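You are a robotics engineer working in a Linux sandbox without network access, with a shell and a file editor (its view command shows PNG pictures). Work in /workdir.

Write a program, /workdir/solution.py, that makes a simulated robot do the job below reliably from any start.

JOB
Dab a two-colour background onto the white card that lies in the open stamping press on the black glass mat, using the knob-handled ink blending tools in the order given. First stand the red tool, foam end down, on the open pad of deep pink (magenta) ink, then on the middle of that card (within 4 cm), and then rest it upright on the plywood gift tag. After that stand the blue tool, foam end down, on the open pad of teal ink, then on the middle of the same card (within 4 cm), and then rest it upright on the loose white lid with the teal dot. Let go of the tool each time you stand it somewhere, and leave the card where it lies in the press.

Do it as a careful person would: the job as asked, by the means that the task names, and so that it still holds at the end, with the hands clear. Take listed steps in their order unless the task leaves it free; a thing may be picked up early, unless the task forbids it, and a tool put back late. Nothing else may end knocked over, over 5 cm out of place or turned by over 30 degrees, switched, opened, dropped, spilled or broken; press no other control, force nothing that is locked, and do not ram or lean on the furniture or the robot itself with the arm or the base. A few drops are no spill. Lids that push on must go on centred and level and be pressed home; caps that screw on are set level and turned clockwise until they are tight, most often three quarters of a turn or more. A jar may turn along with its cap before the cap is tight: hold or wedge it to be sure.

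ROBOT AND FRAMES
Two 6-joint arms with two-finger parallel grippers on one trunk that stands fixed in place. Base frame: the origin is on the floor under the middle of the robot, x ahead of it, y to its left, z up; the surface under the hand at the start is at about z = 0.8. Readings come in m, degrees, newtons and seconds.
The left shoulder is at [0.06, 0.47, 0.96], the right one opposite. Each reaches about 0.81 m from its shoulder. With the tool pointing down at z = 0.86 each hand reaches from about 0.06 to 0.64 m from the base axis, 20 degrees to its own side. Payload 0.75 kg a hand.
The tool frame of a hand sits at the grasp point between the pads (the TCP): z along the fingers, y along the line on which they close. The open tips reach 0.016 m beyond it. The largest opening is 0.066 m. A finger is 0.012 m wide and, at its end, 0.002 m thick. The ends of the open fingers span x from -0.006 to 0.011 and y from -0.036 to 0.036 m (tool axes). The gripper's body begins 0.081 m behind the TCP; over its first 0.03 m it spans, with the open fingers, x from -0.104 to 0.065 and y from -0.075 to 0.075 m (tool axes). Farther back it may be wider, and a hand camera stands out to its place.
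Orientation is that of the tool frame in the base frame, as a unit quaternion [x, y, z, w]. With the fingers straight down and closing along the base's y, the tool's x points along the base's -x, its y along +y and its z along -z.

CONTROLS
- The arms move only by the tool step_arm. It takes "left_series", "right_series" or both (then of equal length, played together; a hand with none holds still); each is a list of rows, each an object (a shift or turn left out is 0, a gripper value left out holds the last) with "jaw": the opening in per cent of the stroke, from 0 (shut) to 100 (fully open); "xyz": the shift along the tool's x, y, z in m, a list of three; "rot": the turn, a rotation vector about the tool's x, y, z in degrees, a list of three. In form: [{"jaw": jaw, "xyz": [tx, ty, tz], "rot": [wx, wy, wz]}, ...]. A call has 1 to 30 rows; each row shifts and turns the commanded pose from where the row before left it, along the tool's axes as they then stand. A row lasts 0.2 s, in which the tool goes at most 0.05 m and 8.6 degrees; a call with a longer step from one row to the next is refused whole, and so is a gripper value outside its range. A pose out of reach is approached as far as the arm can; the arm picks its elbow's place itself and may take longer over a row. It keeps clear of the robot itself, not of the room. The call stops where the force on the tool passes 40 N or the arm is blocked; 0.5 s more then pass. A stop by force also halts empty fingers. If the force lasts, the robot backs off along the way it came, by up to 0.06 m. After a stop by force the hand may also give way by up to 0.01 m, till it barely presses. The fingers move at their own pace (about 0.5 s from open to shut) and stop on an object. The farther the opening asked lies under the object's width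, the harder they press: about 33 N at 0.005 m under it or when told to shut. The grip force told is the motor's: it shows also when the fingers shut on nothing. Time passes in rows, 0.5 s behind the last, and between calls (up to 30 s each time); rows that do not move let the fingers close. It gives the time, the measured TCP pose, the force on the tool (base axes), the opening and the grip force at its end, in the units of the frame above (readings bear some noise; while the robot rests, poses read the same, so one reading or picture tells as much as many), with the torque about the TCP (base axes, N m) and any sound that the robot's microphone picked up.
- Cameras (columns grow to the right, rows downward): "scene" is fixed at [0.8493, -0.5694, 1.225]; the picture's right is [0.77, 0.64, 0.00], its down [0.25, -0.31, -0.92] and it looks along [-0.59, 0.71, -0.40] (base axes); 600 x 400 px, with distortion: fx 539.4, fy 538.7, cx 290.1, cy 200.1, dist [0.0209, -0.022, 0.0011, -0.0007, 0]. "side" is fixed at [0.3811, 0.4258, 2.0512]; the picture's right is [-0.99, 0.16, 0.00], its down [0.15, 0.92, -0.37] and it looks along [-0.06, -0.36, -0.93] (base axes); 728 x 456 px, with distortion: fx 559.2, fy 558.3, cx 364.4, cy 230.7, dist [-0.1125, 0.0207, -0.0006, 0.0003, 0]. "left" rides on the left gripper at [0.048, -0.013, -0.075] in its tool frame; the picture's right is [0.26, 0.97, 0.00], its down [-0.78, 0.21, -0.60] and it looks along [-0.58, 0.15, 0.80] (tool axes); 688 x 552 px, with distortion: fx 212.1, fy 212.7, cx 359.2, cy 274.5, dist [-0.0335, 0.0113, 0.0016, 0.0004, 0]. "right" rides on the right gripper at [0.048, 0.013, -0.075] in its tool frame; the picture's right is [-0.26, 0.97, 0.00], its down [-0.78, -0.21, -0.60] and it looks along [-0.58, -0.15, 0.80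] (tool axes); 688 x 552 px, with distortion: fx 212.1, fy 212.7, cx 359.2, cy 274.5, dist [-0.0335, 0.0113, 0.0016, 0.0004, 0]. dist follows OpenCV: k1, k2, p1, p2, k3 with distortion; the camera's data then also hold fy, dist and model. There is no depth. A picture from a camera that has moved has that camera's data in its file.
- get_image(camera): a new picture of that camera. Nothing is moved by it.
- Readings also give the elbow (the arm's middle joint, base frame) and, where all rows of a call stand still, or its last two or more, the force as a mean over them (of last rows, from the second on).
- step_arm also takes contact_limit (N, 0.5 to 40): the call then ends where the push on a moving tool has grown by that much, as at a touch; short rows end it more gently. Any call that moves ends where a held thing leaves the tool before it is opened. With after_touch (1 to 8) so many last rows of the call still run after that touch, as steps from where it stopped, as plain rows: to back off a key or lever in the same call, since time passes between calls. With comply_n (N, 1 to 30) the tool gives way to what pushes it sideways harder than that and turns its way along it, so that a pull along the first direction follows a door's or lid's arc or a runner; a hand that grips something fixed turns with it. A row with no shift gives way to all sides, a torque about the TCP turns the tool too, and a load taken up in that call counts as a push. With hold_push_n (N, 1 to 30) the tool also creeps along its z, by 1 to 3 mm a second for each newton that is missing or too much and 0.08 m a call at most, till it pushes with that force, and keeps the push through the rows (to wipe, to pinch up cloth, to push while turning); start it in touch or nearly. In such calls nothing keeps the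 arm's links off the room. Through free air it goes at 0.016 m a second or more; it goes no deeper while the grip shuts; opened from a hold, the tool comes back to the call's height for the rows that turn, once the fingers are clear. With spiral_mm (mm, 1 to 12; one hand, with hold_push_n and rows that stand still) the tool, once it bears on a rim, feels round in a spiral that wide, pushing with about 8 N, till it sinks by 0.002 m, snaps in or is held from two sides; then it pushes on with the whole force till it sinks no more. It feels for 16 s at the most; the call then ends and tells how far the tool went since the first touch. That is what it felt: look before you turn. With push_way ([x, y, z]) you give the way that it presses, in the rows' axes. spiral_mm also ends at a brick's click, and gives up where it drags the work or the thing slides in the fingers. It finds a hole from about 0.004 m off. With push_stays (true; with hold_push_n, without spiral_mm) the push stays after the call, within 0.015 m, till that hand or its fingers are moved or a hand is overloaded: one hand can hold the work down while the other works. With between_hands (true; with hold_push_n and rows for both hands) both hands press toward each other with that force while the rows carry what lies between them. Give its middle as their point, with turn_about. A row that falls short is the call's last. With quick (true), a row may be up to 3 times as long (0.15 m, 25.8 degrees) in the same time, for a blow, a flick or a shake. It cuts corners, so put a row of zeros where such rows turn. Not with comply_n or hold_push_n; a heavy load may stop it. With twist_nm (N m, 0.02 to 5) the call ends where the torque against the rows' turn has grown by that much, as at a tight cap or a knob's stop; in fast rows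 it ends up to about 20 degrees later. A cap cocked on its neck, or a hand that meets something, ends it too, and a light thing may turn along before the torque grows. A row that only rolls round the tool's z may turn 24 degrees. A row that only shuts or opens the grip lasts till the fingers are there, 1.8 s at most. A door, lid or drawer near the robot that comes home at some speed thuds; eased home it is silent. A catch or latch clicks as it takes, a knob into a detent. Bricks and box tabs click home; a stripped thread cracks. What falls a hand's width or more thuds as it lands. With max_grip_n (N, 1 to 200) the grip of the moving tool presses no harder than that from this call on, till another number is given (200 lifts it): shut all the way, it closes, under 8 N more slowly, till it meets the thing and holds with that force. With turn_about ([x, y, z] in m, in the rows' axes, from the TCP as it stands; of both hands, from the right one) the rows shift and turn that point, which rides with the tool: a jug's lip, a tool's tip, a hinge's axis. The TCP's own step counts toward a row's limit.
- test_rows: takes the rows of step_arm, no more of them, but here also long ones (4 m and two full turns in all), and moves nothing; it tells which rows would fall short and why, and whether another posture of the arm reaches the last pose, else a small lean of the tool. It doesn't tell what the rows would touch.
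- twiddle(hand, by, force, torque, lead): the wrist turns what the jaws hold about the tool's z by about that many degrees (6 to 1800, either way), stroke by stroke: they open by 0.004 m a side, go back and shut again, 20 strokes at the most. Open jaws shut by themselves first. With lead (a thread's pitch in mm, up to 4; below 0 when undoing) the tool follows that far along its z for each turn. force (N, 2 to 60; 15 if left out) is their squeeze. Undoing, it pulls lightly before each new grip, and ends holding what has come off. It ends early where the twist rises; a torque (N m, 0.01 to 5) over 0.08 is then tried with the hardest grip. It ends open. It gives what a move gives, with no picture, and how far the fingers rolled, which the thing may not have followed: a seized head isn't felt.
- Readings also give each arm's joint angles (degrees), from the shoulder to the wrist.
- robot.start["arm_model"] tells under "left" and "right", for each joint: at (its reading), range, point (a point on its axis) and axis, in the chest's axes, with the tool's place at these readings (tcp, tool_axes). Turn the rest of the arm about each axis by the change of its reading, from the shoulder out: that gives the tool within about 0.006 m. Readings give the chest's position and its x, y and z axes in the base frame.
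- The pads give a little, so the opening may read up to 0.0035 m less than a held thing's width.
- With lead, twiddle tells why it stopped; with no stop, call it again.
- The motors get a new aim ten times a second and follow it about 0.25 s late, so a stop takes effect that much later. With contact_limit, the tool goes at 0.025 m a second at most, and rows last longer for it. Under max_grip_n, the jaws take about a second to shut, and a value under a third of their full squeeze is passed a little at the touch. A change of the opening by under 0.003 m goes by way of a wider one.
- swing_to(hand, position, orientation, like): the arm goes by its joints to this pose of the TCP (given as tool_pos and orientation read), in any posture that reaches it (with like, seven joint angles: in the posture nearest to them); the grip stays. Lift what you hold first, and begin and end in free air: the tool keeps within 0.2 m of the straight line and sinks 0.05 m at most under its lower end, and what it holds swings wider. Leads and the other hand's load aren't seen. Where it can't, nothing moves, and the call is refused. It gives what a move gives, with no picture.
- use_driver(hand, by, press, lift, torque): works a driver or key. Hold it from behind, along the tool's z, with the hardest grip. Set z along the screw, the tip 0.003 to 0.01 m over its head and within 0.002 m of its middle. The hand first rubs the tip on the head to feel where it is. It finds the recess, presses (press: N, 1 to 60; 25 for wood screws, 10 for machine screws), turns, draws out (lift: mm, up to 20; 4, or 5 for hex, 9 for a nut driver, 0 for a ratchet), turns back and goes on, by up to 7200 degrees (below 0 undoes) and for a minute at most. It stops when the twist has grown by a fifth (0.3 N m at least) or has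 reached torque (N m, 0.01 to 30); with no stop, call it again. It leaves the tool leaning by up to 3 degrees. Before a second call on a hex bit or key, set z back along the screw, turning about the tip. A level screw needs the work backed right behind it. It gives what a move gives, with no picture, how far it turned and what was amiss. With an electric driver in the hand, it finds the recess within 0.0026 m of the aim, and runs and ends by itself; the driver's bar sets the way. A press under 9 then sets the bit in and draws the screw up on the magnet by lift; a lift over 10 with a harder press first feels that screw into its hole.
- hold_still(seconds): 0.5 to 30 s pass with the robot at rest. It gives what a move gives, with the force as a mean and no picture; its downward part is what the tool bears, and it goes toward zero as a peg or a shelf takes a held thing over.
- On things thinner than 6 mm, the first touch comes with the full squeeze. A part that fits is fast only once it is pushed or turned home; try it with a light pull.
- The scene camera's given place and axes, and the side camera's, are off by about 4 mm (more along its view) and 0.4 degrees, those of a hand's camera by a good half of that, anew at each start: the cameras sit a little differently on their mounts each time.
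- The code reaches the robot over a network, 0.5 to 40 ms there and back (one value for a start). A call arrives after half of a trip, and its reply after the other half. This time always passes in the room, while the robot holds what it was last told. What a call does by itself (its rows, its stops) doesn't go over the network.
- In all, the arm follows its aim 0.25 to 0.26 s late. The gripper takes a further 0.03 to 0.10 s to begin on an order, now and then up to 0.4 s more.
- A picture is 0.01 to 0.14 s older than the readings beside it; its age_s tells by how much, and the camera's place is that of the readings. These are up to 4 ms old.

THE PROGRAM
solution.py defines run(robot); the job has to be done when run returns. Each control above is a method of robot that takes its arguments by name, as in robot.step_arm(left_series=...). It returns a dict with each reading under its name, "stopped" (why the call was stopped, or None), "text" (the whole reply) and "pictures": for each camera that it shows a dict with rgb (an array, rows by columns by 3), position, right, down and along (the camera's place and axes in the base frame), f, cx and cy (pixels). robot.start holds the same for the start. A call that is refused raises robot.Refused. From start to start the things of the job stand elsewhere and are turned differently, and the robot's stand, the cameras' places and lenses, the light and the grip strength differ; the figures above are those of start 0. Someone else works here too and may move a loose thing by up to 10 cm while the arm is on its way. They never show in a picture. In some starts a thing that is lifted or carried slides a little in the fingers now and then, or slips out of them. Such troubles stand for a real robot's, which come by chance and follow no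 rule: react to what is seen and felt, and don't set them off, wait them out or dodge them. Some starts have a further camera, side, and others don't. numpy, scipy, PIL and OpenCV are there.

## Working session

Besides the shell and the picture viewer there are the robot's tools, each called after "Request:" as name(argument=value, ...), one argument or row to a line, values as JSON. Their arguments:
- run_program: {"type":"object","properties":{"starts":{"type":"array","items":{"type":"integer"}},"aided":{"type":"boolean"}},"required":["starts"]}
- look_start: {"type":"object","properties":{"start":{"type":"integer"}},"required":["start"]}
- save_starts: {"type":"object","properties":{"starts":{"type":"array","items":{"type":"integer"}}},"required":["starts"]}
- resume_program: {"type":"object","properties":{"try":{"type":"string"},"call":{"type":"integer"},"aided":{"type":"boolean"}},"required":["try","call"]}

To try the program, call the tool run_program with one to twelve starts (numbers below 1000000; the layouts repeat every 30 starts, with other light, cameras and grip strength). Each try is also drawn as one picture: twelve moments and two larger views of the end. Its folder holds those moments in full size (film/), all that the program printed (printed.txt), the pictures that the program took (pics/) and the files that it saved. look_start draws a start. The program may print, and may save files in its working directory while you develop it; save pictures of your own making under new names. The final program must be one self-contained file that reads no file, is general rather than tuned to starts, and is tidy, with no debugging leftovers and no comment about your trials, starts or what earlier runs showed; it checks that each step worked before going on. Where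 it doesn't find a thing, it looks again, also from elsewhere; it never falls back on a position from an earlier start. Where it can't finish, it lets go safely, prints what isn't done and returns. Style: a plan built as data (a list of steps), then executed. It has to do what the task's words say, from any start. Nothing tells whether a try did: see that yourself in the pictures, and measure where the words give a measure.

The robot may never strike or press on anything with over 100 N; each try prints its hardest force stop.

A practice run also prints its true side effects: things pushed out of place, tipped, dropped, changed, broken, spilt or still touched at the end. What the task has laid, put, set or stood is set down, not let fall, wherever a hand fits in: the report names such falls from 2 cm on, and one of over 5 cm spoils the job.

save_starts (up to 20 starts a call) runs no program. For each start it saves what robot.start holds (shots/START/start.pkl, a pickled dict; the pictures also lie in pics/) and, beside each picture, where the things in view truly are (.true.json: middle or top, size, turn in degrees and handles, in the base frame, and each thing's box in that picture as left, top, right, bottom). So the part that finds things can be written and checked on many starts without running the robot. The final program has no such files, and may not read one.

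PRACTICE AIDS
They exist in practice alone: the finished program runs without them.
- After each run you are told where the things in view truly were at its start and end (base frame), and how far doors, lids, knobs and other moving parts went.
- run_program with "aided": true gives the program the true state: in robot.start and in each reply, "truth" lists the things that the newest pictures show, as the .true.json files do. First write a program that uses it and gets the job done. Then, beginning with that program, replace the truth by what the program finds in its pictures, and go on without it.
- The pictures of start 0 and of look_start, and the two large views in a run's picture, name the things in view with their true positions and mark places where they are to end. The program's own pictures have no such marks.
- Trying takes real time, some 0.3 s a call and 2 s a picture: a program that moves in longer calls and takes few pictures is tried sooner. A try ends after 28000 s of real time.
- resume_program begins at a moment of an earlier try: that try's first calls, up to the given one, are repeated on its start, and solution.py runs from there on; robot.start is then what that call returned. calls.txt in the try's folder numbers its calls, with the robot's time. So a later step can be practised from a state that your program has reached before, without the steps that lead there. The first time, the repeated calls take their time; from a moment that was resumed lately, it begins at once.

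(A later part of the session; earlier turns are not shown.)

```bash
cd /workdir; cat > survey2.py <<'E'
import pickle,json,glob,sys
import numpy as np
from PIL import Image
for s in range(40):
    d=pickle.load(open(f'shots/{s}/start.pkl','rb'))
    T={}
    for f in glob.glob(f'shots/{s}/pics/*.true.json'):
        for t in json.load(open(f))['things']:
            T[(t['name'],tuple(t['centre']))]=t
    if s>=20: print(s,len(d['pictures']),' '.join(f"{k[0][:5]}{k[1][:2]}" for k in sorted(T) if k[0] in('ink blending tool','pink ink pad','teal ink pad','teal ink pad lid','plywood gift tag','card panel')), np.round(d['pictures']['side']['position'],2))
def sheet(cam,ss,name,cols):
    ims=[Image.fromarray(pickle.load(open(f'shots/{s}/start.pkl','rb'))['pictures'][cam]['rgb']) for s in ss]
    w=max(i.size[0] for i in ims);h=max(i.size[1] for i in ims)
    rows=(len(ims)+cols-1)//cols
    S=Image.new('RGB',(w*cols,h*rows))
    for i,im in enumerate(ims): S.paste(im,((i%cols)*w,(i//cols)*h))
    S.save(name)
import os; os.makedirs('v',exist_ok=True)
sheet('side',range(6),'v/side.png',2)
sheet('scene',range(9),'v/scene.png',3)
sheet('left',range(6),'v/left.png',3)
E
python3 survey2.py
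```

```text
20 4 card (0.717, 0.184) ink b(0.358, 0.227) ink b(0.511, 0.181) pink (0.483, 0.06) plywo(0.454, -0.155) teal (0.321, 0.078) teal (0.35, -0.08) [ 0.58 -0.12  1.75]
21 4 card (0.667, 0.184) ink b(0.301, 0.195) ink b(0.416, 0.127) pink (0.411, 0.035) plywo(0.416, -0.1) teal (0.266, 0.066) teal (0.3, -0.08) [0.42 0.29 1.75]
22 4 card (0.667, 0.134) ink b(0.324, 0.164) ink b(0.461, 0.089) pink (0.431, -0.022) plywo(0.411, -0.142) teal (0.3, 0.024) teal (0.3, -0.13) [ 0.06 -0.04  1.71]
23 4 card (0.667, 0.134) ink b(0.281, 0.155) ink b(0.411, 0.135) pink (0.427, 0.048) plywo(0.382, -0.223) teal (0.286, 0.004) teal (0.3, -0.13) [ 0.63 -0.18  1.74]
24 4 card (0.667, 0.134) ink b(0.357, 0.174) ink b(0.425, 0.15) pink (0.425, 0.067) plywo(0.427, -0.061) teal (0.266, 0.028) teal (0.3, -0.13) [0.03 0.04 1.71]
25 4 card (0.667, 0.134) ink b(0.273, 0.139) ink b(0.38, 0.143) pink (0.444, 0.035) plywo(0.419, -0.173) teal (0.272, -0.025) teal (0.3, -0.13) [0.66 0.07 1.73]
26 4 card (0.667, 0.184) ink b(0.312, 0.251) ink b(0.407, 0.236) pink (0.432, 0.126) plywo(0.366, -0.196) teal (0.288, 0.097) teal (0.3, -0.08) [-0.06  0.17  2.07]
27 4 card (0.717, 0.184) ink b(0.313, 0.223) ink b(0.493, 0.24) pink (0.464, 0.083) plywo(0.467, -0.113) teal (0.34, 0.04) teal (0.35, -0.08) [ 0.63 -0.04  1.75]
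28 4 card (0.667, 0.184) ink b(0.306, 0.212) ink b(0.41, 0.181) pink (0.425, 0.093) plywo(0.419, -0.093) teal (0.288, 0.114) teal (0.3, -0.08) [0.27 0.16 1.78]
29 4 card (0.717, 0.234) ink b(0.379, 0.26) ink b(0.496, 0.246) pink (0.446, 0.101) plywo(0.47, -0.04) teal (0.33, 0.155) teal (0.35, -0.03) [0.63 0.39 2.07]
30 4 card (0.667, 0.134) ink b(0.284, 0.142) ink b(0.433, 0.147) pink (0.392, 0.031) plywo(0.422, -0.164) teal (0.277, 0.029) teal (0.3, -0.13) [ 0.75 -0.14  2.06]
31 4 card (0.717, 0.234) ink b(0.357, 0.275) ink b(0.45, 0.249) pink (0.456, 0.141) plywo(0.465, -0.006) teal (0.333, 0.119) teal (0.35, -0.03) [0.52 0.31 1.75]
32 4 card (0.667, 0.184) ink b(0.303, 0.242) ink b(0.457, 0.155) pink (0.417, 0.046) plywo(0.401, -0.217) teal (0.284, 0.084) teal (0.3, -0.08) [0.63 0.08 1.75]
33 4 card (0.667, 0.184) ink b(0.328, 0.229) ink b(0.463, 0.176) pink (0.415, 0.06) plywo(0.408, -0.04) teal (0.273, 0.07) teal (0.3, -0.08) [0.13 0.19 1.74]
34 4 card (0.667, 0.184) ink b(0.33, 0.258) ink b(0.455, 0.194) pink (0.441, 0.099) plywo(0.447, -0.058) teal (0.276, 0.055) teal (0.3, -0.08) [0.29 0.12 1.78]
35 4 card (0.667, 0.234) ink b(0.33, 0.261) ink b(0.42, 0.226) pink (0.415, 0.11) plywo(0.402, -0.168) teal (0.286, 0.141) teal (0.3, -0.03) [0.4  0.09 1.8 ]
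36 4 card (0.667, 0.184) ink b(0.295, 0.245) ink b(0.451, 0.131) pink (0.417, 0.028) plywo(0.341, -0.172) teal (0.292, 0.111) teal (0.3, -0.08) [0.2  0.11 1.77]
37 4 card (0.717, 0.184) ink b(0.317, 0.183) ink b(0.469, 0.143) pink (0.474, 0.038) plywo(0.469, -0.11) teal (0.344, 0.036) teal (0.35, -0.08) [0.35 0.26 1.76]
38 4 card (0.667, 0.184) ink b(0.267, 0.216) ink b(0.461, 0.171) pink (0.432, 0.072) plywo(0.418, -0.135) teal (0.288, 0.044) teal (0.3, -0.08) [0.29 0.22 1.77]
39 4 card (0.667, 0.184) ink b(0.265, 0.186) ink b(0.446, 0.145) pink (0.416, 0.045) plywo(0.41, -0.06) teal (0.289, 0.04) teal (0.3, -0.08) [0.23 0.31 1.76]
```

View /workdir/v/side.png

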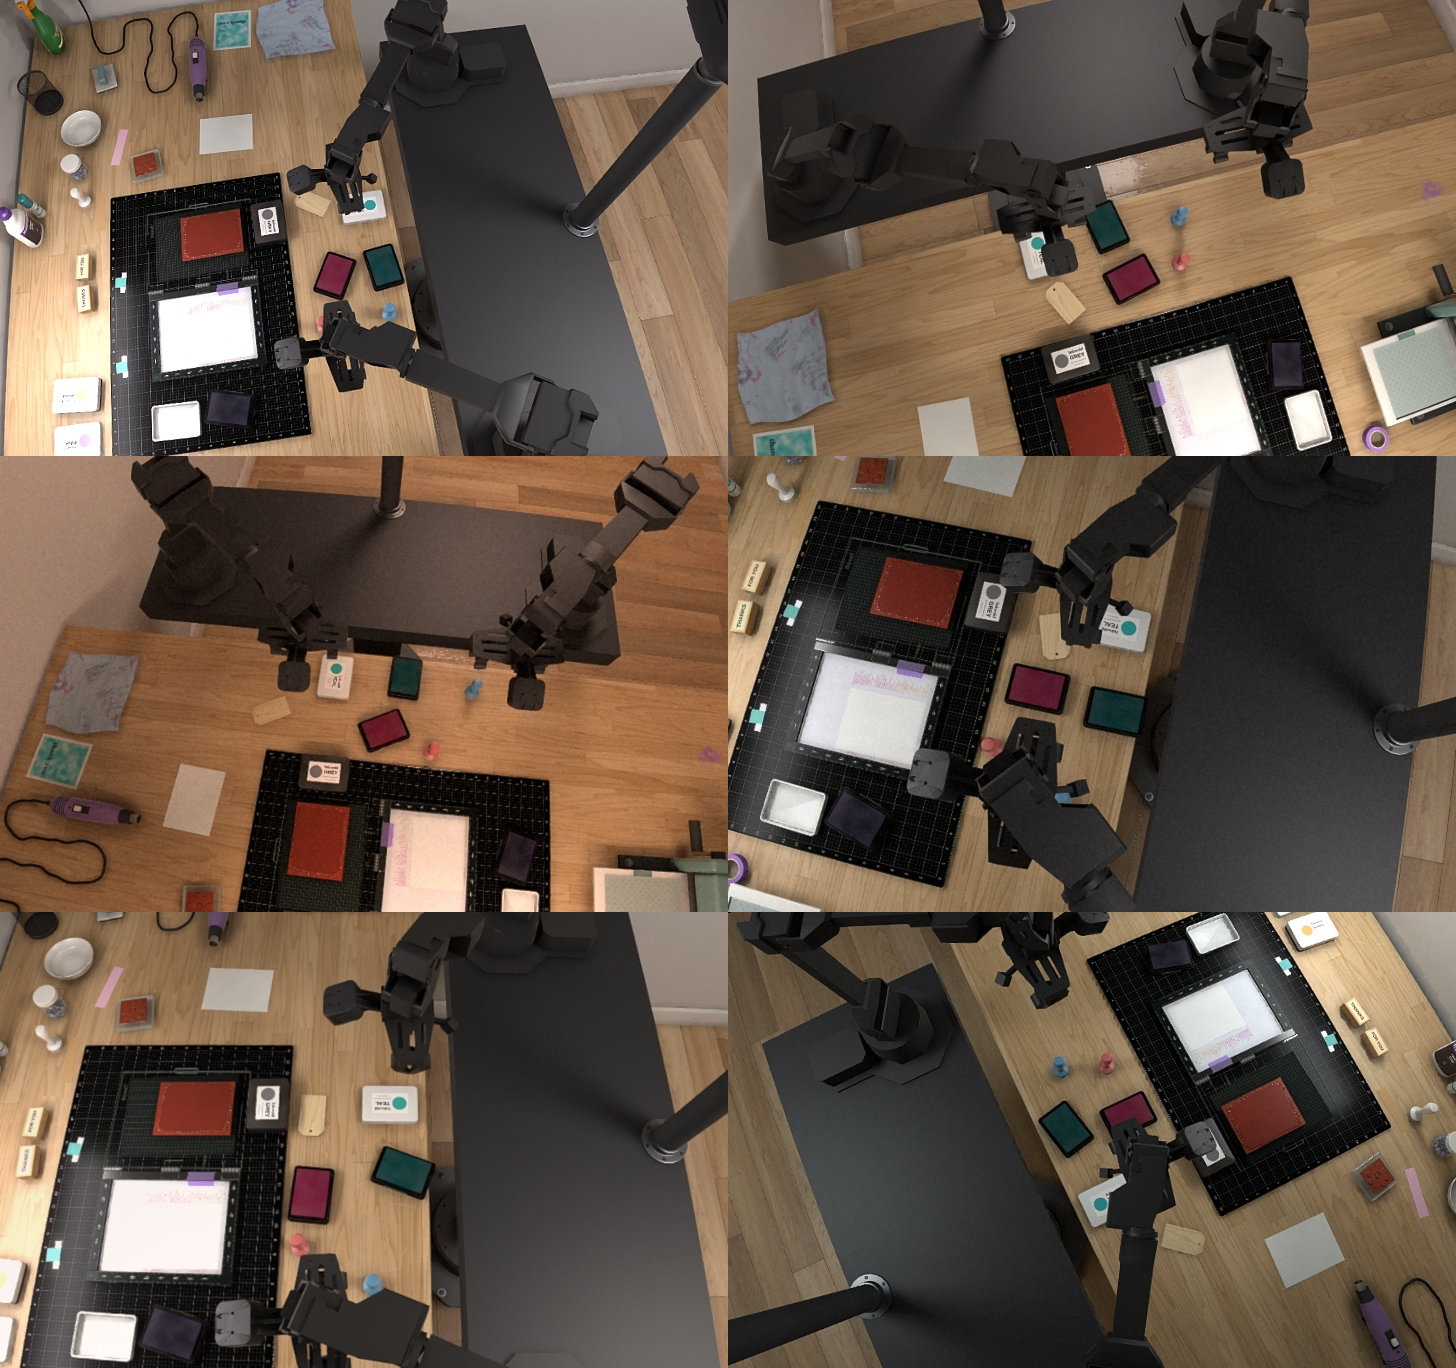

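View /workdir/v/scene.png

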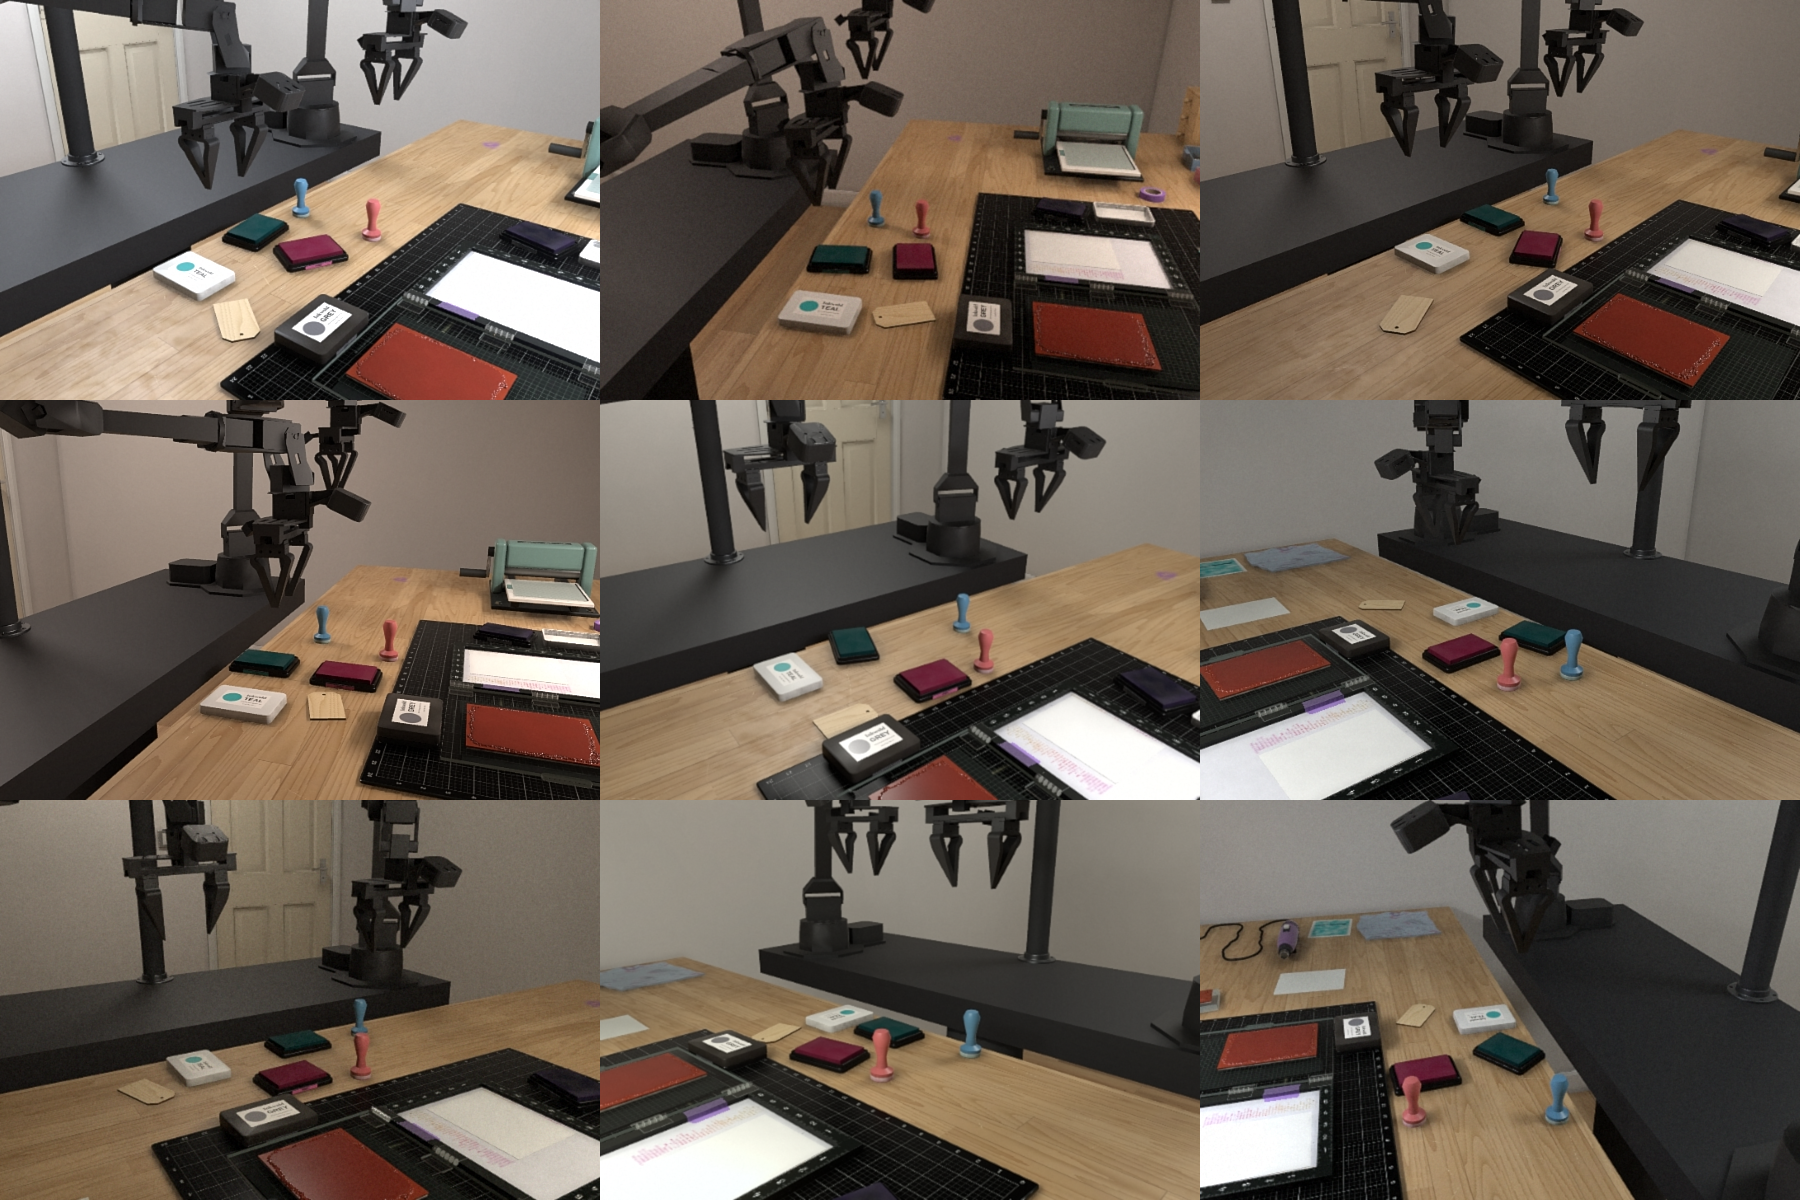

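```bash
cd /workdir
cat > solution.py <<'E'
import numpy as np, pickle
from scipy.spatial.transform import Rotation as Rot

def frame(az, pitch, roll=0):
    return Rot.from_euler('z', az, degrees=True) * Rot.from_euler('y', 180 - pitch, degrees=True) * Rot.from_euler('z', roll, degrees=True)

def run(robot):
    log = []
    st = robot.start
    cmd = {h: (np.array(st[h + '_tool_pos']), Rot.from_quat(st[h + '_orientation'])) for h in ('left', 'right')}
    def show(tag, r, h):
        p = np.array(r[h + '_tool_pos']); R = Rot.from_quat(r[h + '_orientation'])
        print(tag, 't', r['t'], 'err mm', np.round((p - cmd[h][0]) * 1000, 1), 'rot', np.round((R * cmd[h][1].inv()).as_rotvec(degrees=True), 1), 'F', r[h + '_contact_force'], r[h + '_joint angles'], r['stopped'], list(r.get('pictures', {})))
    def go(h, p, R, jaw=None):
        p0, R0 = cmd[h]; p = np.array(p, float)
        w = (R0.inv() * R).as_rotvec(degrees=True)
        n = int(max(1, np.ceil(np.linalg.norm(p - p0) / 0.035), np.ceil(np.linalg.norm(w) / 7)))
        rows = []; Rc = R0
        for i in range(n):
            row = dict(xyz=Rc.inv().apply((p - p0) / n).tolist(), rot=(w / n).tolist())
            if jaw is not None: row['jaw'] = jaw
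            rows.append(row); Rc = Rc * Rot.from_rotvec(w / n, degrees=True)
        r = robot.step_arm(**{h + '_series': rows})
        cmd[h] = (p, R)
        show('go', r, h)
        return r
    def snap(c):
        r = robot.get_image(camera=c)
        log.append(r)
        return r
    r = go('right', [0.30, -0.45, 1.08], frame(0, 0))
    print(r['text']); print(r.keys())
    for i in range(2):
        r = robot.step_arm(left_series=[dict(xyz=[0, 0, 0])]); show('zero', r, 'left')
    r = snap('scene'); print(r['text']); print(r.keys())
    snap('side')
    def az(p): return np.degrees(np.arctan2(p[1] - 0.47, p[0] - 0.06))
    for p, a, pitch in [([0.30, 0.15, 1.08], None, 0), ([0.30, 0.15, 1.08], None, -20), ([0.35, 0.1, 1.05], 0, -20), ([0.40, 0.05, 1.0], None, 0),
                        ([0.55, 0.15, 1.0], None, 0),([0.55, 0.15, 1.0], 0, 0), ([0.35, 0.22, 0.95], None, 0), ([0.35, 0.22, 0.95], None, 25), ([0.35, 0.22, 0.95], None, 45),
                        ([0.42, 0.05, 0.92], None, 45), ([0.667, 0.134, 0.92], None, 45), ([0.62, 0.16, 0.92], None, 60), ([0.42, -0.16, 0.92], None, 60), ([0.35, -0.05, 0.92], None, 45)]:
        go('left', p, frame(az(p) if a is None else a, pitch))
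        r = robot.hold_still(seconds=0.5); show('hold', r, 'left')
        snap('left')
    pickle.dump(log, open('log.pkl', 'wb'))
E
```

```text
(no output)
```

Request:
run_program(
  starts=[0],
  aided=true,
)

```text
start 0: the program ran to its end; ended at 44 s after 47 calls; force stops 0; side effects: none; picture: runs/003_start0/film.png
truly, at the start (base frame, m): ink blending tool middle [0.433, 0.147, 0.835], turned 112.0 degrees; pink ink pad middle [0.392, 0.031, 0.809], turned -28.0 degrees; card panel middle [0.667, 0.134, 0.81], its own corners [[0.596, 0.187, 0.81], [0.598, 0.078, 0.81], [0.739, 0.081, 0.81], [0.737, 0.19, 0.81]], 100% lying open; plywood gift tag middle [0.422, -0.164, 0.801], turned 147.0 degrees; ink blending tool middle [0.284, 0.142, 0.835], turned 135.0 degrees; teal ink pad middle [0.277, 0.029, 0.809], turned -172.0 degrees; teal ink pad lid middle [0.3, -0.13, 0.806], turned -90.0 degrees; grey ink pad lid middle [0.529, -0.122, 0.82], turned 2.0 degrees; grey ink pad middle [0.529, -0.122, 0.814], turned 2.0 degrees; lilac ink pad middle [0.659, 0.296, 0.814], turned -105.0 degrees; masking tape strip middle [0.642, 0.026, 0.813], turned -90.0 degrees; background stamp middle [0.67, -0.113, 0.817], turned -89.0 degrees; stamping press lid middle [0.699, -0.096, 0.812], turned to 181.0 degrees (shut 0.0, open 181.0); foam pad middle [0.699, -0.105, 0.807], its own corners [[0.586, -0.027, 0.807], [0.594, -0.193, 0.806], [0.812, -0.182, 0.807], [0.804, -0.017, 0.807]], 100% lying open; stamping press middle [0.698, 0.11, 0.812], turned -90.0 degrees; scrap paper sheet middle [0.698, 0.112, 0.809], its own corners [[0.589, 0.194, 0.809], [0.59, 0.029, 0.809], [0.807, 0.03, 0.809], [0.806, 0.196, 0.809]], 100%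 lying open
truly, at the end (base frame, m): ink blending tool middle [0.433, 0.147, 0.835], turned 112.0 degrees; pink ink pad middle [0.392, 0.031, 0.809], turned -28.0 degrees; card panel middle [0.667, 0.134, 0.81], its own corners [[0.596, 0.187, 0.81], [0.598, 0.078, 0.81], [0.739, 0.081, 0.81], [0.737, 0.19, 0.81]], 100% lying open; plywood gift tag middle [0.422, -0.164, 0.801], turned 147.0 degrees; ink blending tool middle [0.284, 0.142, 0.835], turned 135.0 degrees; teal ink pad middle [0.277, 0.029, 0.809], turned -172.0 degrees; teal ink pad lid middle [0.3, -0.13, 0.806], turned -90.0 degrees; grey ink pad lid middle [0.529, -0.122, 0.82], turned 2.0 degrees; grey ink pad middle [0.529, -0.122, 0.814], turned 2.0 degrees; cleaning cloth middle [0.405, -0.724, 0.803], its own corners [[0.296, -0.627, 0.803], [0.305, -0.822, 0.803], [0.502, -0.814, 0.806], [0.493, -0.62, 0.803]], 100% lying open; masking tape strip middle [0.642, 0.026, 0.813], turned -90.0 degrees; spare card panel middle [0.62, -0.4, 0.8], its own corners [[0.553, -0.342, 0.8], [0.547, -0.45, 0.8], [0.687, -0.458, 0.8], [0.693, -0.35, 0.8]], 100% lying open; background stamp middle [0.67, -0.113, 0.817], turned -89.0 degrees
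truly, parts that move: stamping press lid turns from 0 (shut) to 181 (open) degrees: 181 at the start, 181 to 181 on the way, 181 at the end
0.0, 13.6, -0.4, 112.5, -0.4] None []
hold t 18.4 err mm [-74.2 -51.9 -14.6] rot [ 1.   0.9 -8.9] F [5.8, -6.8, -1.4] [41.9, 55.9, 0.0, 13.4, -0.4, 112.0, -0.4] None []
go t 20.1 err mm [-74.5 -50.9 -19.4] rot [ 1.4  1.4 -9.1] F [0.0, 0.4, -5.7] [41.9, 54.9, 0.0, 16.3, -0.2, 110.8, 32.6] None []
hold t 21.1 err mm [-74.6 -50.9 -17.7] rot [ 1.3  1.3 -9.1] F [-1.5, 0.6, -6.6] [41.9, 54.9, 0.0, 16.1, -0.2, 110.9, 32.6] None []
go t 23.1 err mm [-58.6 -17.9  -3. ] rot [ 0.1 -0.3 -8.2] F [8.8, -8.7, -0.1] [49.4, 2.9, 0.0, 108.6, -0.3, 68.4, 0.6] None []
hold t 24.1 err mm [-63.8 -14.2  -0.9] rot [ 0.2 -0.2 -8.3] F [-8.1, 10.6, -3.6] [49.6, 1.7, 0.0, 109.6, -0.3, 68.8, 0.6] None []
go t 25.5 err mm [-63.  -16.3  -7.6] rot [ 1.2  0.9 -8.9] F [8.5, -6.8, -0.8] [49.6, -10.3, 0.0, 128.3, -0.2, 38.5, 0.1] None []
hold t 26.5 err mm [-63.8 -15.7  -9. ] rot [ 1.   0.8 -8.9] F [1.6, -1.4, -7.0] [49.7, -10.4, 0.0, 128.6, -0.3, 38.2, 0.1] None []
go t 27.6 err mm [-61.  -19.6  -3.5] rot [ 0.6  0.5 -8.7] F [9.6, -9.6, -2.3] [49.8, -16.7, 0.0, 142.3, -1.3, 10.3, 1.4] None []
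hold t 28.6 err mm [-61.  -19.2  -3.6] rot [ 0.5  0.3 -8.7] F [9.1, -9.0, -0.8] [49.8, -16.8, 0.0, 142.5, -1.8, 9.9, 1.8] None []
go t 30.3 err mm [-88.6 -23.3   0.6] rot [ 0.1 -0.5 -8.6] F [-6.7, 11.4, -0.3] [58.9, 14.7, 0.0, 110.8, -5.6, 9.5, 5.8] None []
hold t 31.4 err mm [-88.8 -25.    0.7] rot [ 0.  -0.5 -8.7] F [-5.8, 12.7, 0.2] [59.0, 14.8, 0.0, 110.4, -5.8, 9.6, 6.0] None []
go t 33.8 err mm [-80.1 -65.7   2.2] rot [ 0.1 -0.  -8.9] F [-17.3, 13.4, -1.8] [37.2, 39.2, 0.0, 68.6, 0.8, 27.2, -1.4] None []
hold t 34.8 err mm [-79.8 -65.5   2.2] rot [ 0.2 -0.2 -8.8] F [-11.3, 9.8, 1.3] [37.2, 39.2, 0.0, 68.6, 0.6, 27.2, -1.3] None []
go t 36.3 err mm [-74.1 -58.1 -18.1] rot [ 1.2  1.2 -8.7] F [15.1, -10.8, -6.4] [37.0, 30.1, 0.0, 97.5, -3.9, -5.8, 3.3] None []
hold t 37.3 err mm [-74.2 -58.  -17.7] rot [ 1.1  1.3 -8.6] F [14.5, -10.3, -7.1] [37.1, 30.0, 0.0, 97.5, -3.6, -5.8, 3.1] None []
go t 41.0 err mm [-120.4  -23.    -2.1] rot [-0.1  0.7 -8.6] F [-6.1, 20.4, 3.1] [70.1, 43.0, 0.0, 70.6, -7.3, 6.6, 8.4] None []
hold t 42.0 err mm [-119.9  -23.2   -1.9] rot [ 0.4 -0.4 -8.9] F [-4.1, 20.0, 1.9] [70.1, 43.0, 0.0, 70.5, -9.3, 6.8, 9.3] None []
go t 43.3 err mm [-99.6 -15.7 -17.1] rot [ 1.6 -0.5 -8.8] F [6.1, -16.4, -5.2] [71.0, 24.3, 0.0, 98.3, -7.2, 13.9, 7.2] None []
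hold t 44.3 err mm [-100.8  -14.3  -17.6] rot [ 1.6 -0.  -8.7] F [5.2, -15.8, -6.2] [71.1, 24.1, 0.0, 98.6, -6.8, 14.0, 7.1] None []
```

```bash
cd /workdir; ls runs/003_start0 runs/003_start0/*/ | head -90; head -c 6000 runs/003_start0/printed.txt; head -12 runs/003_start0/calls.txt
```

```text
runs/003_start0:
calls.txt
film
film.png
log.pkl
pics
printed.txt
solution.py

runs/003_start0/film/:
00_0s.png
01_4s.png
02_10s.png
03_10s.png
04_15s.png
05_20s.png
06_25s.png
07_31s.png
08_37s.png
09_37s.png
10_43s.png
11_44s.png

runs/003_start0/pics/:
000_left.json
000_left.png
000_right.json
000_right.png
000_scene.json
000_scene.png
000_side.json
000_side.png
004_scene.json
004_scene.png
005_side.json
005_side.png
008_left.json
008_left.png
012_left.json
012_left.png
015_left.json
015_left.png
019_left.json
019_left.png
022_left.json
022_left.png
026_left.json
026_left.png
029_left.json
029_left.png
033_left.json
033_left.png
036_left.json
036_left.png
040_left.json
040_left.png
043_left.json
043_left.png
047_left.json
047_left.png
050_left.json
050_left.png
054_left.json
054_left.png
go t 2.9 err mm [ 1.7 -0.9 -4.9] rot [0.8 0.8 0.1] F [9.1, 2.5, 0.3] [3.9, -21.6, 0.0, 108.9, 0.8, 93.4, 3.8] None []
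t: 2.9
left_tool_pos: [0.3967, 0.2546, 1.0234]
left_orientation: [0.001, 1.0, 0.004, -0.004]
left_contact_force: [-0.7, 1.0, -0.4]
left_ft_torque: [-0.09, 0.01, -0.01]
left_width: 0.0659
left_grasp_force: 0.1
left_joint angles: [32.6, 8.5, 0.0, 86.3, -0.1, 86.0, 32.5]
left_elbow: [0.1469, 0.4139, 1.248]
right_tool_pos: [0.3017, -0.4509, 1.0751]
right_orientation: [-0.001, 1.0, 0.007, -0.007]
right_contact_force: [9.1, 2.5, 0.3]
right_ft_torque: [-0.08, -0.29, -0.05]
right_width: 0.0659
right_grasp_force: 0.1
right_joint angles: [3.9, -21.6, 0.0, 108.9, 0.8, 93.4, 3.8]
right_elbow: [0.0051, -0.474, 1.2609]
right joints allow a turn about the tool's z of: [170.0, -170.0]
chest position: [-0.0001, 0.0, 0.96]
chest axes: [[1.0, 0.0, 0.0], [0.0, 1.0, 0.0], [0.0, 0.0, 1.0]]
dict_keys(['stopped', 'text', 't', 'left_tool_pos', 'left_orientation', 'left_contact_force', 'left_ft_torque', 'left_width', 'left_grasp_force', 'left_joint angles', 'left_elbow', 'right_tool_pos', 'right_orientation', 'right_contact_force', 'right_ft_torque', 'right_width', 'right_grasp_force', 'right_joint angles', 'right_elbow', "right joints allow a turn about the tool's z of", 'chest position', 'chest axes', 'truth', 'pictures'])
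zero t 3.6 err mm [0.1 0.  0. ] rot [ 0.1 -0.1 -0. ] F [-0.4, 1.2, 0.2] [32.7, 8.5, 0.0, 86.3, -0.1, 86.0, 32.5] None []
zero t 4.3 err mm [0.1 0.  0. ] rot [ 0.1 -0.1 -0. ] F [-1.5, 1.8, -0.9] [32.7, 8.5, 0.0, 86.3, -0.1, 86.0, 32.5] None []
taken
dict_keys(['stopped', 'text', 'taken', 'truth', 'pictures'])
go t 6.4 err mm [-0.1  1.8 -2.3] rot [ 0.4 -0.3  0.7] F [-6.5, 8.6, -9.3] [53.2, 7.9, 0.0, 76.6, -0.4, 95.6, 0.7] None []
hold t 7.4 err mm [-0.4  1.3 -2. ] rot [ 0.4 -0.3  0.5] F [-5.3, 8.6, -7.5] [53.3, 7.9, 0.0, 76.6, -0.4, 95.6, 0.6] None []
go t 8.7 err mm [-1.9  0.6  1.4] rot [ 0.1 -0.6  0. ] F [-13.0, 17.0, -10.4] [53.5, 22.8, 0.0, 56.5, -0.4, 120.5, 0.3] None []
hold t 9.7 err mm [-1.6  0.4  2.1] rot [ 0.  -0.6  0.1] F [-12.1, 16.4, -10.7] [53.5, 22.9, 0.0, 56.1, -0.4, 120.7, 0.3] None []
go t 11.8 err mm [-1.2  1.   3.4] rot [-0.1 -0.7 -0.5] F [-5.3, 6.2, -0.3] [46.1, 35.0, 0.0, 41.5, 15.4, 116.5, 51.1] None []
hold t 12.8 err mm [-1.1  0.8  3.4] rot [-0.1 -0.7 -0.3] F [-10.6, 10.8, -3.5] [46.1, 35.0, 0.0, 41.4, 15.5, 116.5, 51.1] None []
go t 15.0 err mm [1.3 0.3 6. ] rot [-0.1 -0.5  0.7] F [3.9, -4.0, 6.3] [51.0, 42.6, 0.0, 34.8, -0.3, 102.3, 0.6] None []
hold t 16.0 err mm [1.5 0.2 5.4] rot [ 0.  -0.5  0.6] F [2.2, -2.8, 6.8] [51.0, 42.7, 0.0, 34.9, -0.4, 102.2, 0.5] None []
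go t 17.4 err mm [-75.9 -50.4  -4.9] rot [ 0.7  0.5 -8.9] F [0.7, -0.8, 1.9] [41.9, 54.8, 0.0, 13.6, -0.4, 112.5, -0.4] None []
hold t 18.4 err mm [-74.2 -51.9 -14.6] rot [ 1.   0.9 -8.9] F [5.8, -6.8, -1.4] [41.9, 55.9, 0.0, 13.4, -0.4, 112.0, -0.4] None []
go t 20.1 err mm [-74.5 -50.9 -19.4] rot [ 1.4  1.4 -9.1] F [0.0, 0.4, -5.7] [41.9, 54.9, 0.0, 16.3, -0.2, 110.8, 32.6] None []
hold t 21.1 err mm [-74.6 -50.9 -17.7] rot [ 1.3  1.3 -9.1] F [-1.5, 0.6, -6.6] [41.9, 54.9, 0.0, 16.1, -0.2, 110.9, 32.6] None []
go t 23.1 err mm [-58.6 -17.9  -3. ] rot [ 0.1 -0.3 -8.2] F [8.8, -8.7, -0.1] [49.4, 2.9, 0.0, 108.6, -0.3, 68.4, 0.6] None []
hold t 24.1 err mm [-63.8 -14.2  -0.9] rot [ 0.2 -0.2 -8.3] F [-8.1, 10.6, -3.6] [49.6, 1.7, 0.0, 109.6, -0.3, 68.8, 0.6] None []
go t 25.5 err mm [-63.  -16.3  -7.6] rot [ 1.2  0.9 -8.9] F [8.5, -6.8, -0.8] [49.6, -10.3, 0.0, 128.3, -0.2, 38.5, 0.1] None []
hold t 26.5 err mm [-63.8 -15.7  -9. ] rot [ 1.   0.8 -8.9] F [1.6, -1.4, -7.0] [49.7, -10.4, 0.0, 128.6, -0.3, 38.2, 0.1] None []
go t 27.6 err mm [-61.  -19.6  -3.5] rot [ 0.6  0.5 -8.7] F [9.6, -9.6, -2.3] [49.8, -16.7, 0.0, 142.3, -1.3, 10.3, 1.4] None []
hold t 28.6 err mm [-61.  -19.2  -3.6] rot [ 0.5  0.3 -8.7] F [9.1, -9.0, -0.8] [49.8, -16.8, 0.0, 142.5, -1.8, 9.9, 1.8] None []
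go t 30.3 err mm [-88.6 -23.3   0.6] rot [ 0.1 -0.5 -8.6] F [-6.7, 11.4, -0.3] [58.9, 14.7, 0.0, 110.8, -5.6, 9.5, 5.8] None []
hold t 31.4 err mm [-88.8 -25.    0.7] rot [ 0.  -0.5 -8.7] F [-5.8, 12.7, 0.2] [59.0, 14.8, 0.0, 110.4, -5.8, 9.6, 6.0] None []
go t 33.8 err mm [-80.1 -65.7   2.2] rot [ 0.1 -0.  -8.9] F [-17.3, 13.4, -1.8] [37.2, 39.2, 0.0, 68.6, 0.8, 27.2, -1.4] None []
hold t 34.8 err mm [-79.8 -65.5   2.2] rot [ 0.2 -0.2 -8.8] F [-11.3, 9.8, 1.3] [37.2, 39.2, 0.0, 68.6, 0.6, 27.2, -1.3] None []
go t 36.3 err mm [-74.1 -58.1 -18.1] rot [ 1.2  1.2 -8.7] F [15.1, -10.8, -6.4] [37.0, 30.1, 0.0, 97.5, -3.9, -5.8, 3.3] None []
hold t 37.3 err mm [-74.2 -58.  -17.7] rot [ 1.1  1.3 -8.6] F [14.5, -10.3, -7.1] [37.1, 30.0, 0.0, 97.5, -3.6, -5.8, 3.1] None []
go t 41.0 err mm [-120.4  -23.    -2.1] rot [-0.1  0.7 -8.6] F [-6.1, 20.4, 3.1] [70.1, 43.0, 0.0, 70.6, -7.3, 6.6, 8.4] None []
hold t 42.0 err mm [-119.9  -23.2   -1.9] rot [ 0.4 -0.4 -8.9] F [-4.1, 20.0, 1.9] [70.1, 43.0, 0.0, 70.5, -9.3, 6.8, 9.3] None []
go t 43.3 err mm [-99.6 -15.7 -17.1] rot [ 1.6 -0.5 -8.8] F [6.1, -16.4, -5.2] [71.0, 24.3, 0.0, 98.3, -7.2, 13.9, 7.2] None []
hold t 44.3 err mm [-100.8  -14.3  -17.6] rot [ 1.6 -0.  -8.7] F [5.2, -15.8, -6.2] [71.1, 24.1, 0.0, 98.6, -6.8, 14.0, 7.1] None []
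1 2.9 s step_arm
2 3.6 s step_arm
3 4.3 s step_arm
4 4.3 s get_image
5 4.3 s get_image
6 6.4 s step_arm
7 7.4 s hold_still
8 7.5 s get_image
9 8.7 s step_arm
10 9.7 s hold_still
11 9.7 s get_image
12 11.8 s step_arm
```

```bash
cd /workdir; cat > sheet.py <<'E'
import sys
from PIL import Image, ImageDraw
def sheet(files,out,cols,scale=1.0):
    ims=[Image.open(f).convert('RGB') if isinstance(f,str) else Image.fromarray(f) for f in files]
    if scale!=1: ims=[i.resize((int(i.size[0]*scale),int(i.size[1]*scale)),Image.LANCZOS) for i in ims]
    w=max(i.size[0] for i in ims);h=max(i.size[1] for i in ims)
    rows=(len(ims)+cols-1)//cols
    S=Image.new('RGB',(w*cols,h*rows))
    for i,im in enumerate(ims):
        S.paste(im,((i%cols)*w,(i//cols)*h))
        if isinstance(files[i],str): ImageDraw.Draw(S).text(((i%cols)*w+3,(i//cols)*h+3),files[i].split('/')[-1],fill=(255,255,0))
    S.save(out)
if __name__=='__main__':
    sheet(sys.argv[4:],sys.argv[1],int(sys.argv[2]),float(sys.argv[3]))
E
P=runs/003_start0/pics; python3 sheet.py v/a.png 3 0.9 $P/{008,012,015,026,029,036,040,043,050}_left.png
```

```text
(no output)
```

View /workdir/v/a.png

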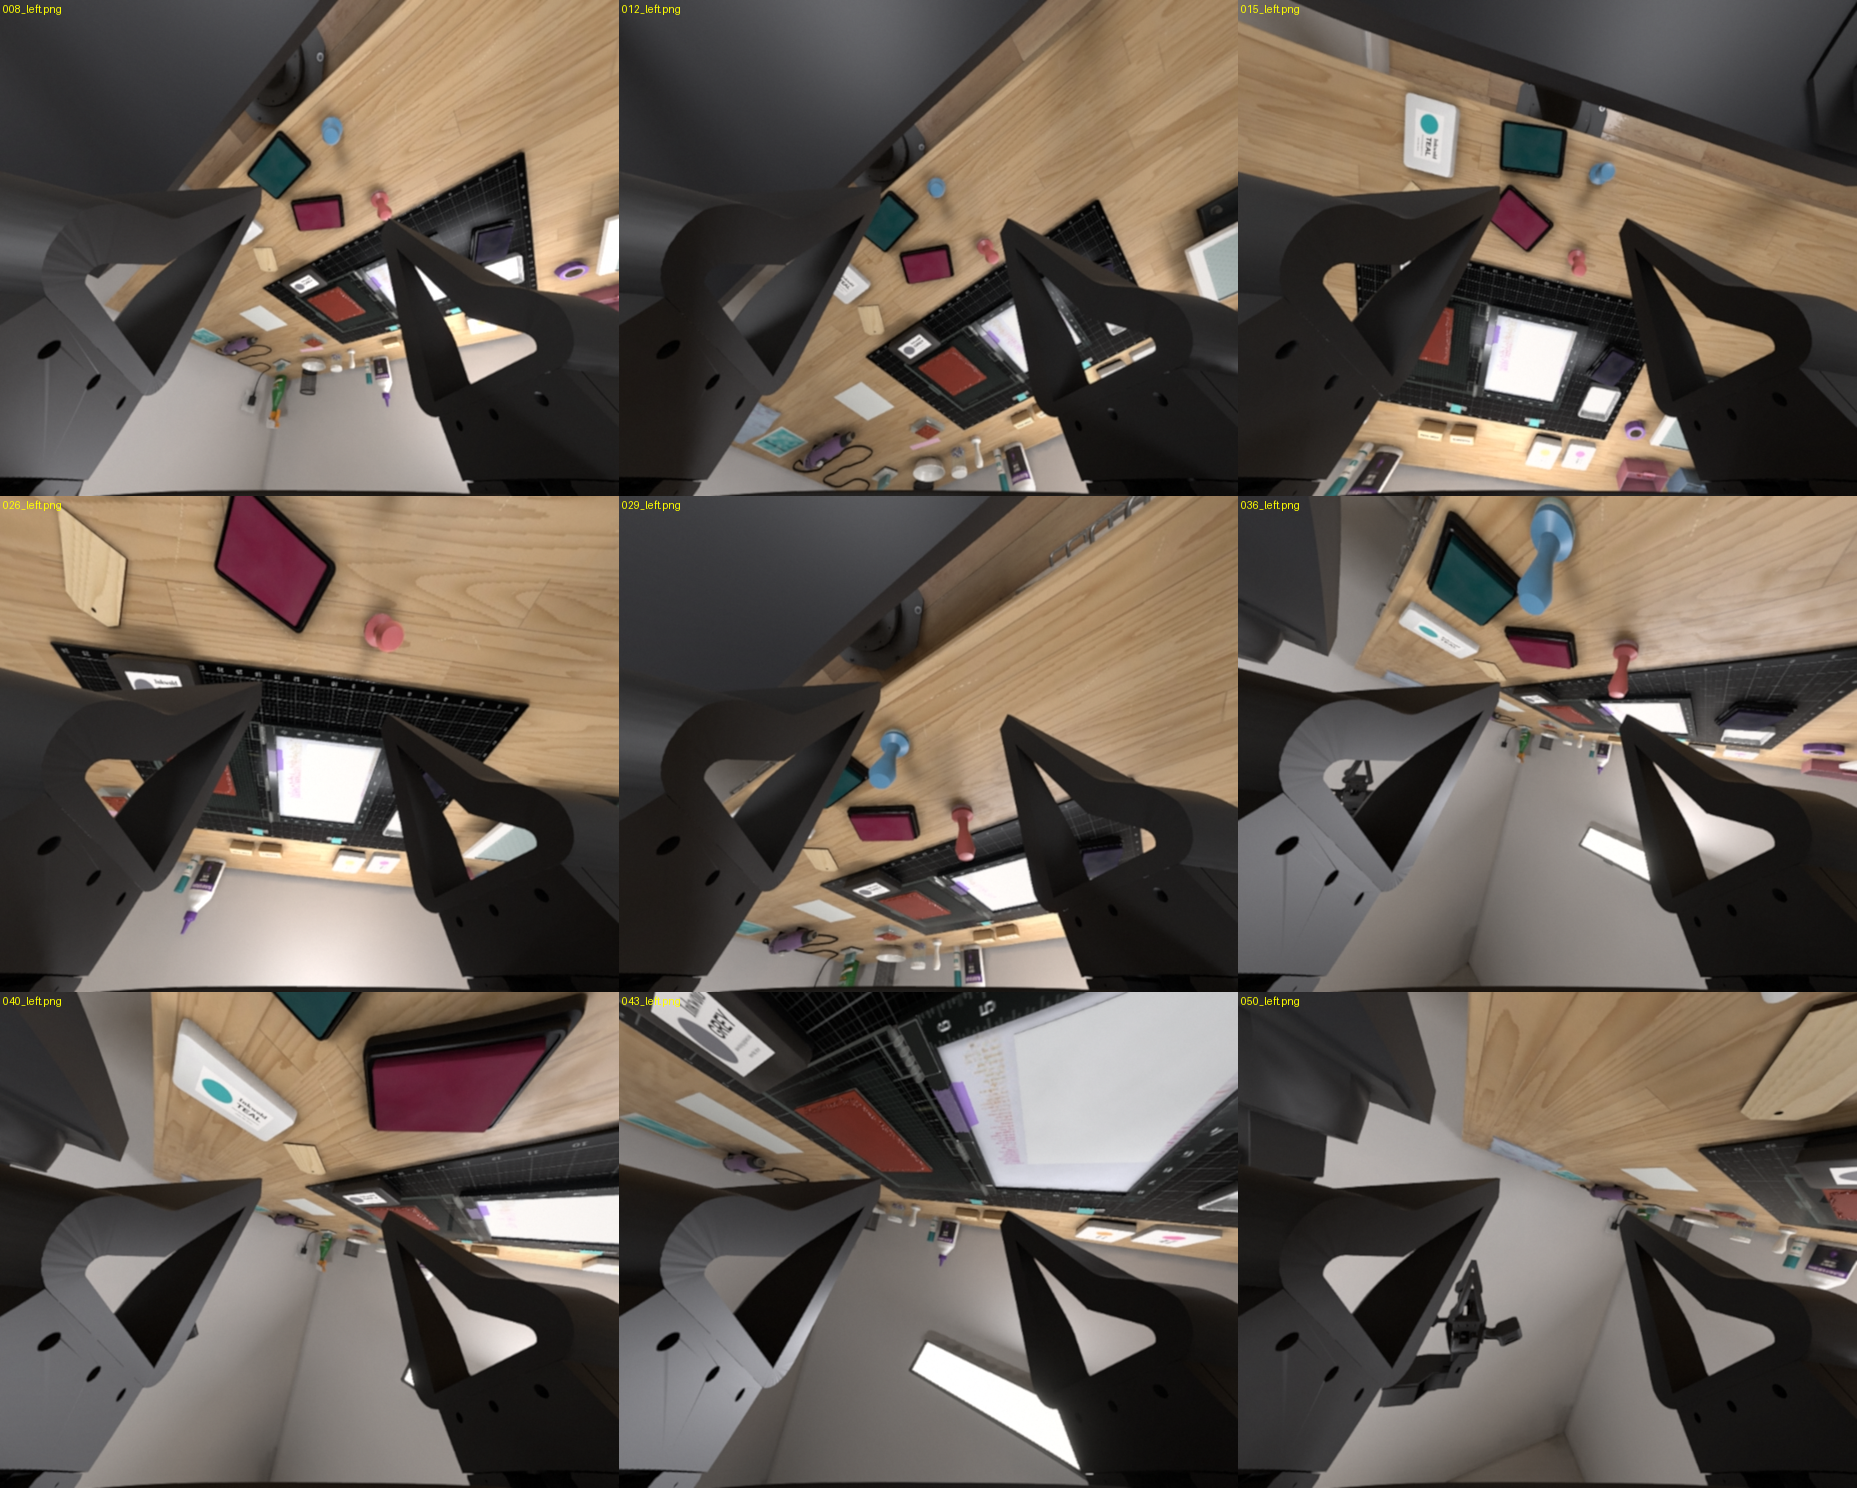

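```bash
cd /workdir; cat > geo.py <<'E'
import numpy as np, cv2
from scipy.spatial.transform import Rotation as Rot
def camR(c): 
    M=np.array([c['right'],c['down'],c['along']]).T
    return Rot.from_matrix(M).as_matrix()
def proj(c,P,R=None,p=None):
    R=camR(c) if R is None else R; p=np.array(c['position']) if p is None else p
    q=(np.asarray(P,float)-p)@R
    x=q[...,0]/q[...,2];y=q[...,1]/q[...,2]
    k1,k2,p1,p2,k3=c['dist'];r2=x*x+y*y
    d=1+k1*r2+k2*r2*r2+k3*r2**3
    return np.stack([c['f']*(x*d+2*p1*x*y+p2*(r2+2*x*x))+c['cx'],c['fy']*(y*d+p1*(r2+2*y*y)+2*p2*x*y)+c['cy']],-1)
def corners(t):
    if 'corners' in t: return np.array(t['corners'])
    s=np.array(t['size'])/2
    C=np.array([[a,b,c] for a in(-1,1) for b in(-1,1) for c in(-1,1)])*s
    return Rot.from_euler('z',t['yaw'],degrees=True).apply(C)+t['centre']
E
python3 - <<'E'
import pickle,numpy as np
from geo import *
L=pickle.load(open('runs/003_start0/log.pkl','rb'))
for r in (L[1],L[4]):
    c=list(r['pictures'].values())[0]
    print(type(r['truth']))
    for t in (r['truth'] if isinstance(r['truth'],list) else r['truth']['things']):
        if 'size' in t or 'corners' in t:
            u=proj(c,corners(t)); print(t['name'],{k:v for k,v in t.items() if 'box' in k},np.round([*u.min(0),*u.max(0)],1))
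print(L[4]['truth'][0])
E
```

```text
<class 'list'>
ink blending tool {} [309.6 308.2 331.8 334.7]
pink ink pad {} [309.4 246.9 355.  299.5]
card panel {} [185.5 305.7 251.6 363.4]
plywood gift tag {} [290.  186.6 329.3 215.8]
ink blending tool {} [376.7 295.2 398.  322.4]
teal ink pad {} [359.5 239.  403.6 290.7]
teal ink pad lid {} [337.2 187.5 384.7 223.5]
lilac ink pad {} [199.5 386.  254.4 427.3]
masking tape strip {} [214.1 279.7 236.4 293.5]
cleaning cloth {} [256.   -4.1 334.3  57.9]
stamping press {} [145.7 272.7 265.1 380.4]
scrap paper sheet {} [155.8 285.  255.1 370.6]
spare card panel {} [197.2 111.8 251.  152.2]
glass craft mat {} [108.2 169.8 309.7 460.5]
grey ink pad lid {} [248.4 196.6 285.8 243.9]
lilac ink pad lid {} [148.4 398.  199.4 439.6]
<class 'list'>
ink blending tool {} [350.9 267.  379.2 306.1]
pink ink pad {} [249.9 196.2 337.2 279.7]
card panel {} [295.  355.5 362.1 417.2]
plywood gift tag {} [130.9 197.  194.1 260.5]
ink blending tool {} [367.6 159.6 410.6 200.5]
teal ink pad {} [265.8 120.5 346.8 191. ]
teal ink pad lid {} [148.3  87.4 220.3 193.4]
grey ink pad lid {} [141.3 275.4 220.8 331.8]
grey ink pad {} [143.8 274.1 223.3 330.3]
masking tape strip {} [263.7 359.  280.9 384.3]
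cleaning cloth {} [-9974.8 -3236.2  -579.4   162.8]
spare card panel {} [-77.9 269.9  46.1 361.6]
scrap paper sheet {} [266.1 347.4 366.5 439.8]
stamping press {} [251.3 334.1 380.4 451.8]
glass craft mat {} [ 90.9 260.2 468.  476.5]
lilac ink pad {} [377.4 368.3 436.4 422.4]
{'name': 'ink blending tool', 'centre': [0.433, 0.147, 0.835], 'size': [0.032, 0.032, 0.071], 'yaw': 112.0, 'tilt': 0, 'foot_top_z': [0.8, 0.871]}
```

```bash
cd /workdir; python3 - <<'E'
from PIL import Image
P='runs/003_start0/pics/'
a=Image.open(P+'036_left.png').crop((160,0,480,240)).resize((960,720),Image.BICUBIC)
b=Image.open(P+'040_left.png').crop((170,0,688,240)).resize((1554,720),Image.BICUBIC)
c=Image.open(P+'026_left.png').crop((50,0,480,200)).resize((1290,600),Image.BICUBIC)
S=Image.new('RGB',(1554,2040));S.paste(a,(0,0));S.paste(b,(0,720));S.paste(c,(0,1440))
S.paste(Image.open(P+'029_left.png').crop((260,240,410,420)).resize((600,720),Image.BICUBIC),(960,0))
S=S.resize((1165,1530),Image.LANCZOS);S.save('v/a.png')
import pickle
L=pickle.load(open('runs/003_start0/log.pkl','rb'))
for t in L[1]['truth']:
    if 'mat' in t['name'] or 'lilac' in t['name']: print(t)
E
```

```text
{'name': 'lilac ink pad', 'centre': [0.659, 0.296, 0.814], 'size': [0.074, 0.104, 0.018], 'yaw': -105.0, 'tilt': 0, 'foot_top_z': [0.805, 0.823]}
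{'name': 'glass craft mat', 'centre': [0.708, 0.056, 0.802], 'size': [0.635, 0.434, 0.005], 'yaw': -90.0, 'tilt': 0, 'foot_top_z': [0.8, 0.805]}
{'name': 'lilac ink pad lid', 'centre': [0.778, 0.305, 0.811], 'size': [0.075, 0.105, 0.013], 'yaw': -91.0, 'tilt': 180, 'foot_top_z': [0.805, 0.818]}
```

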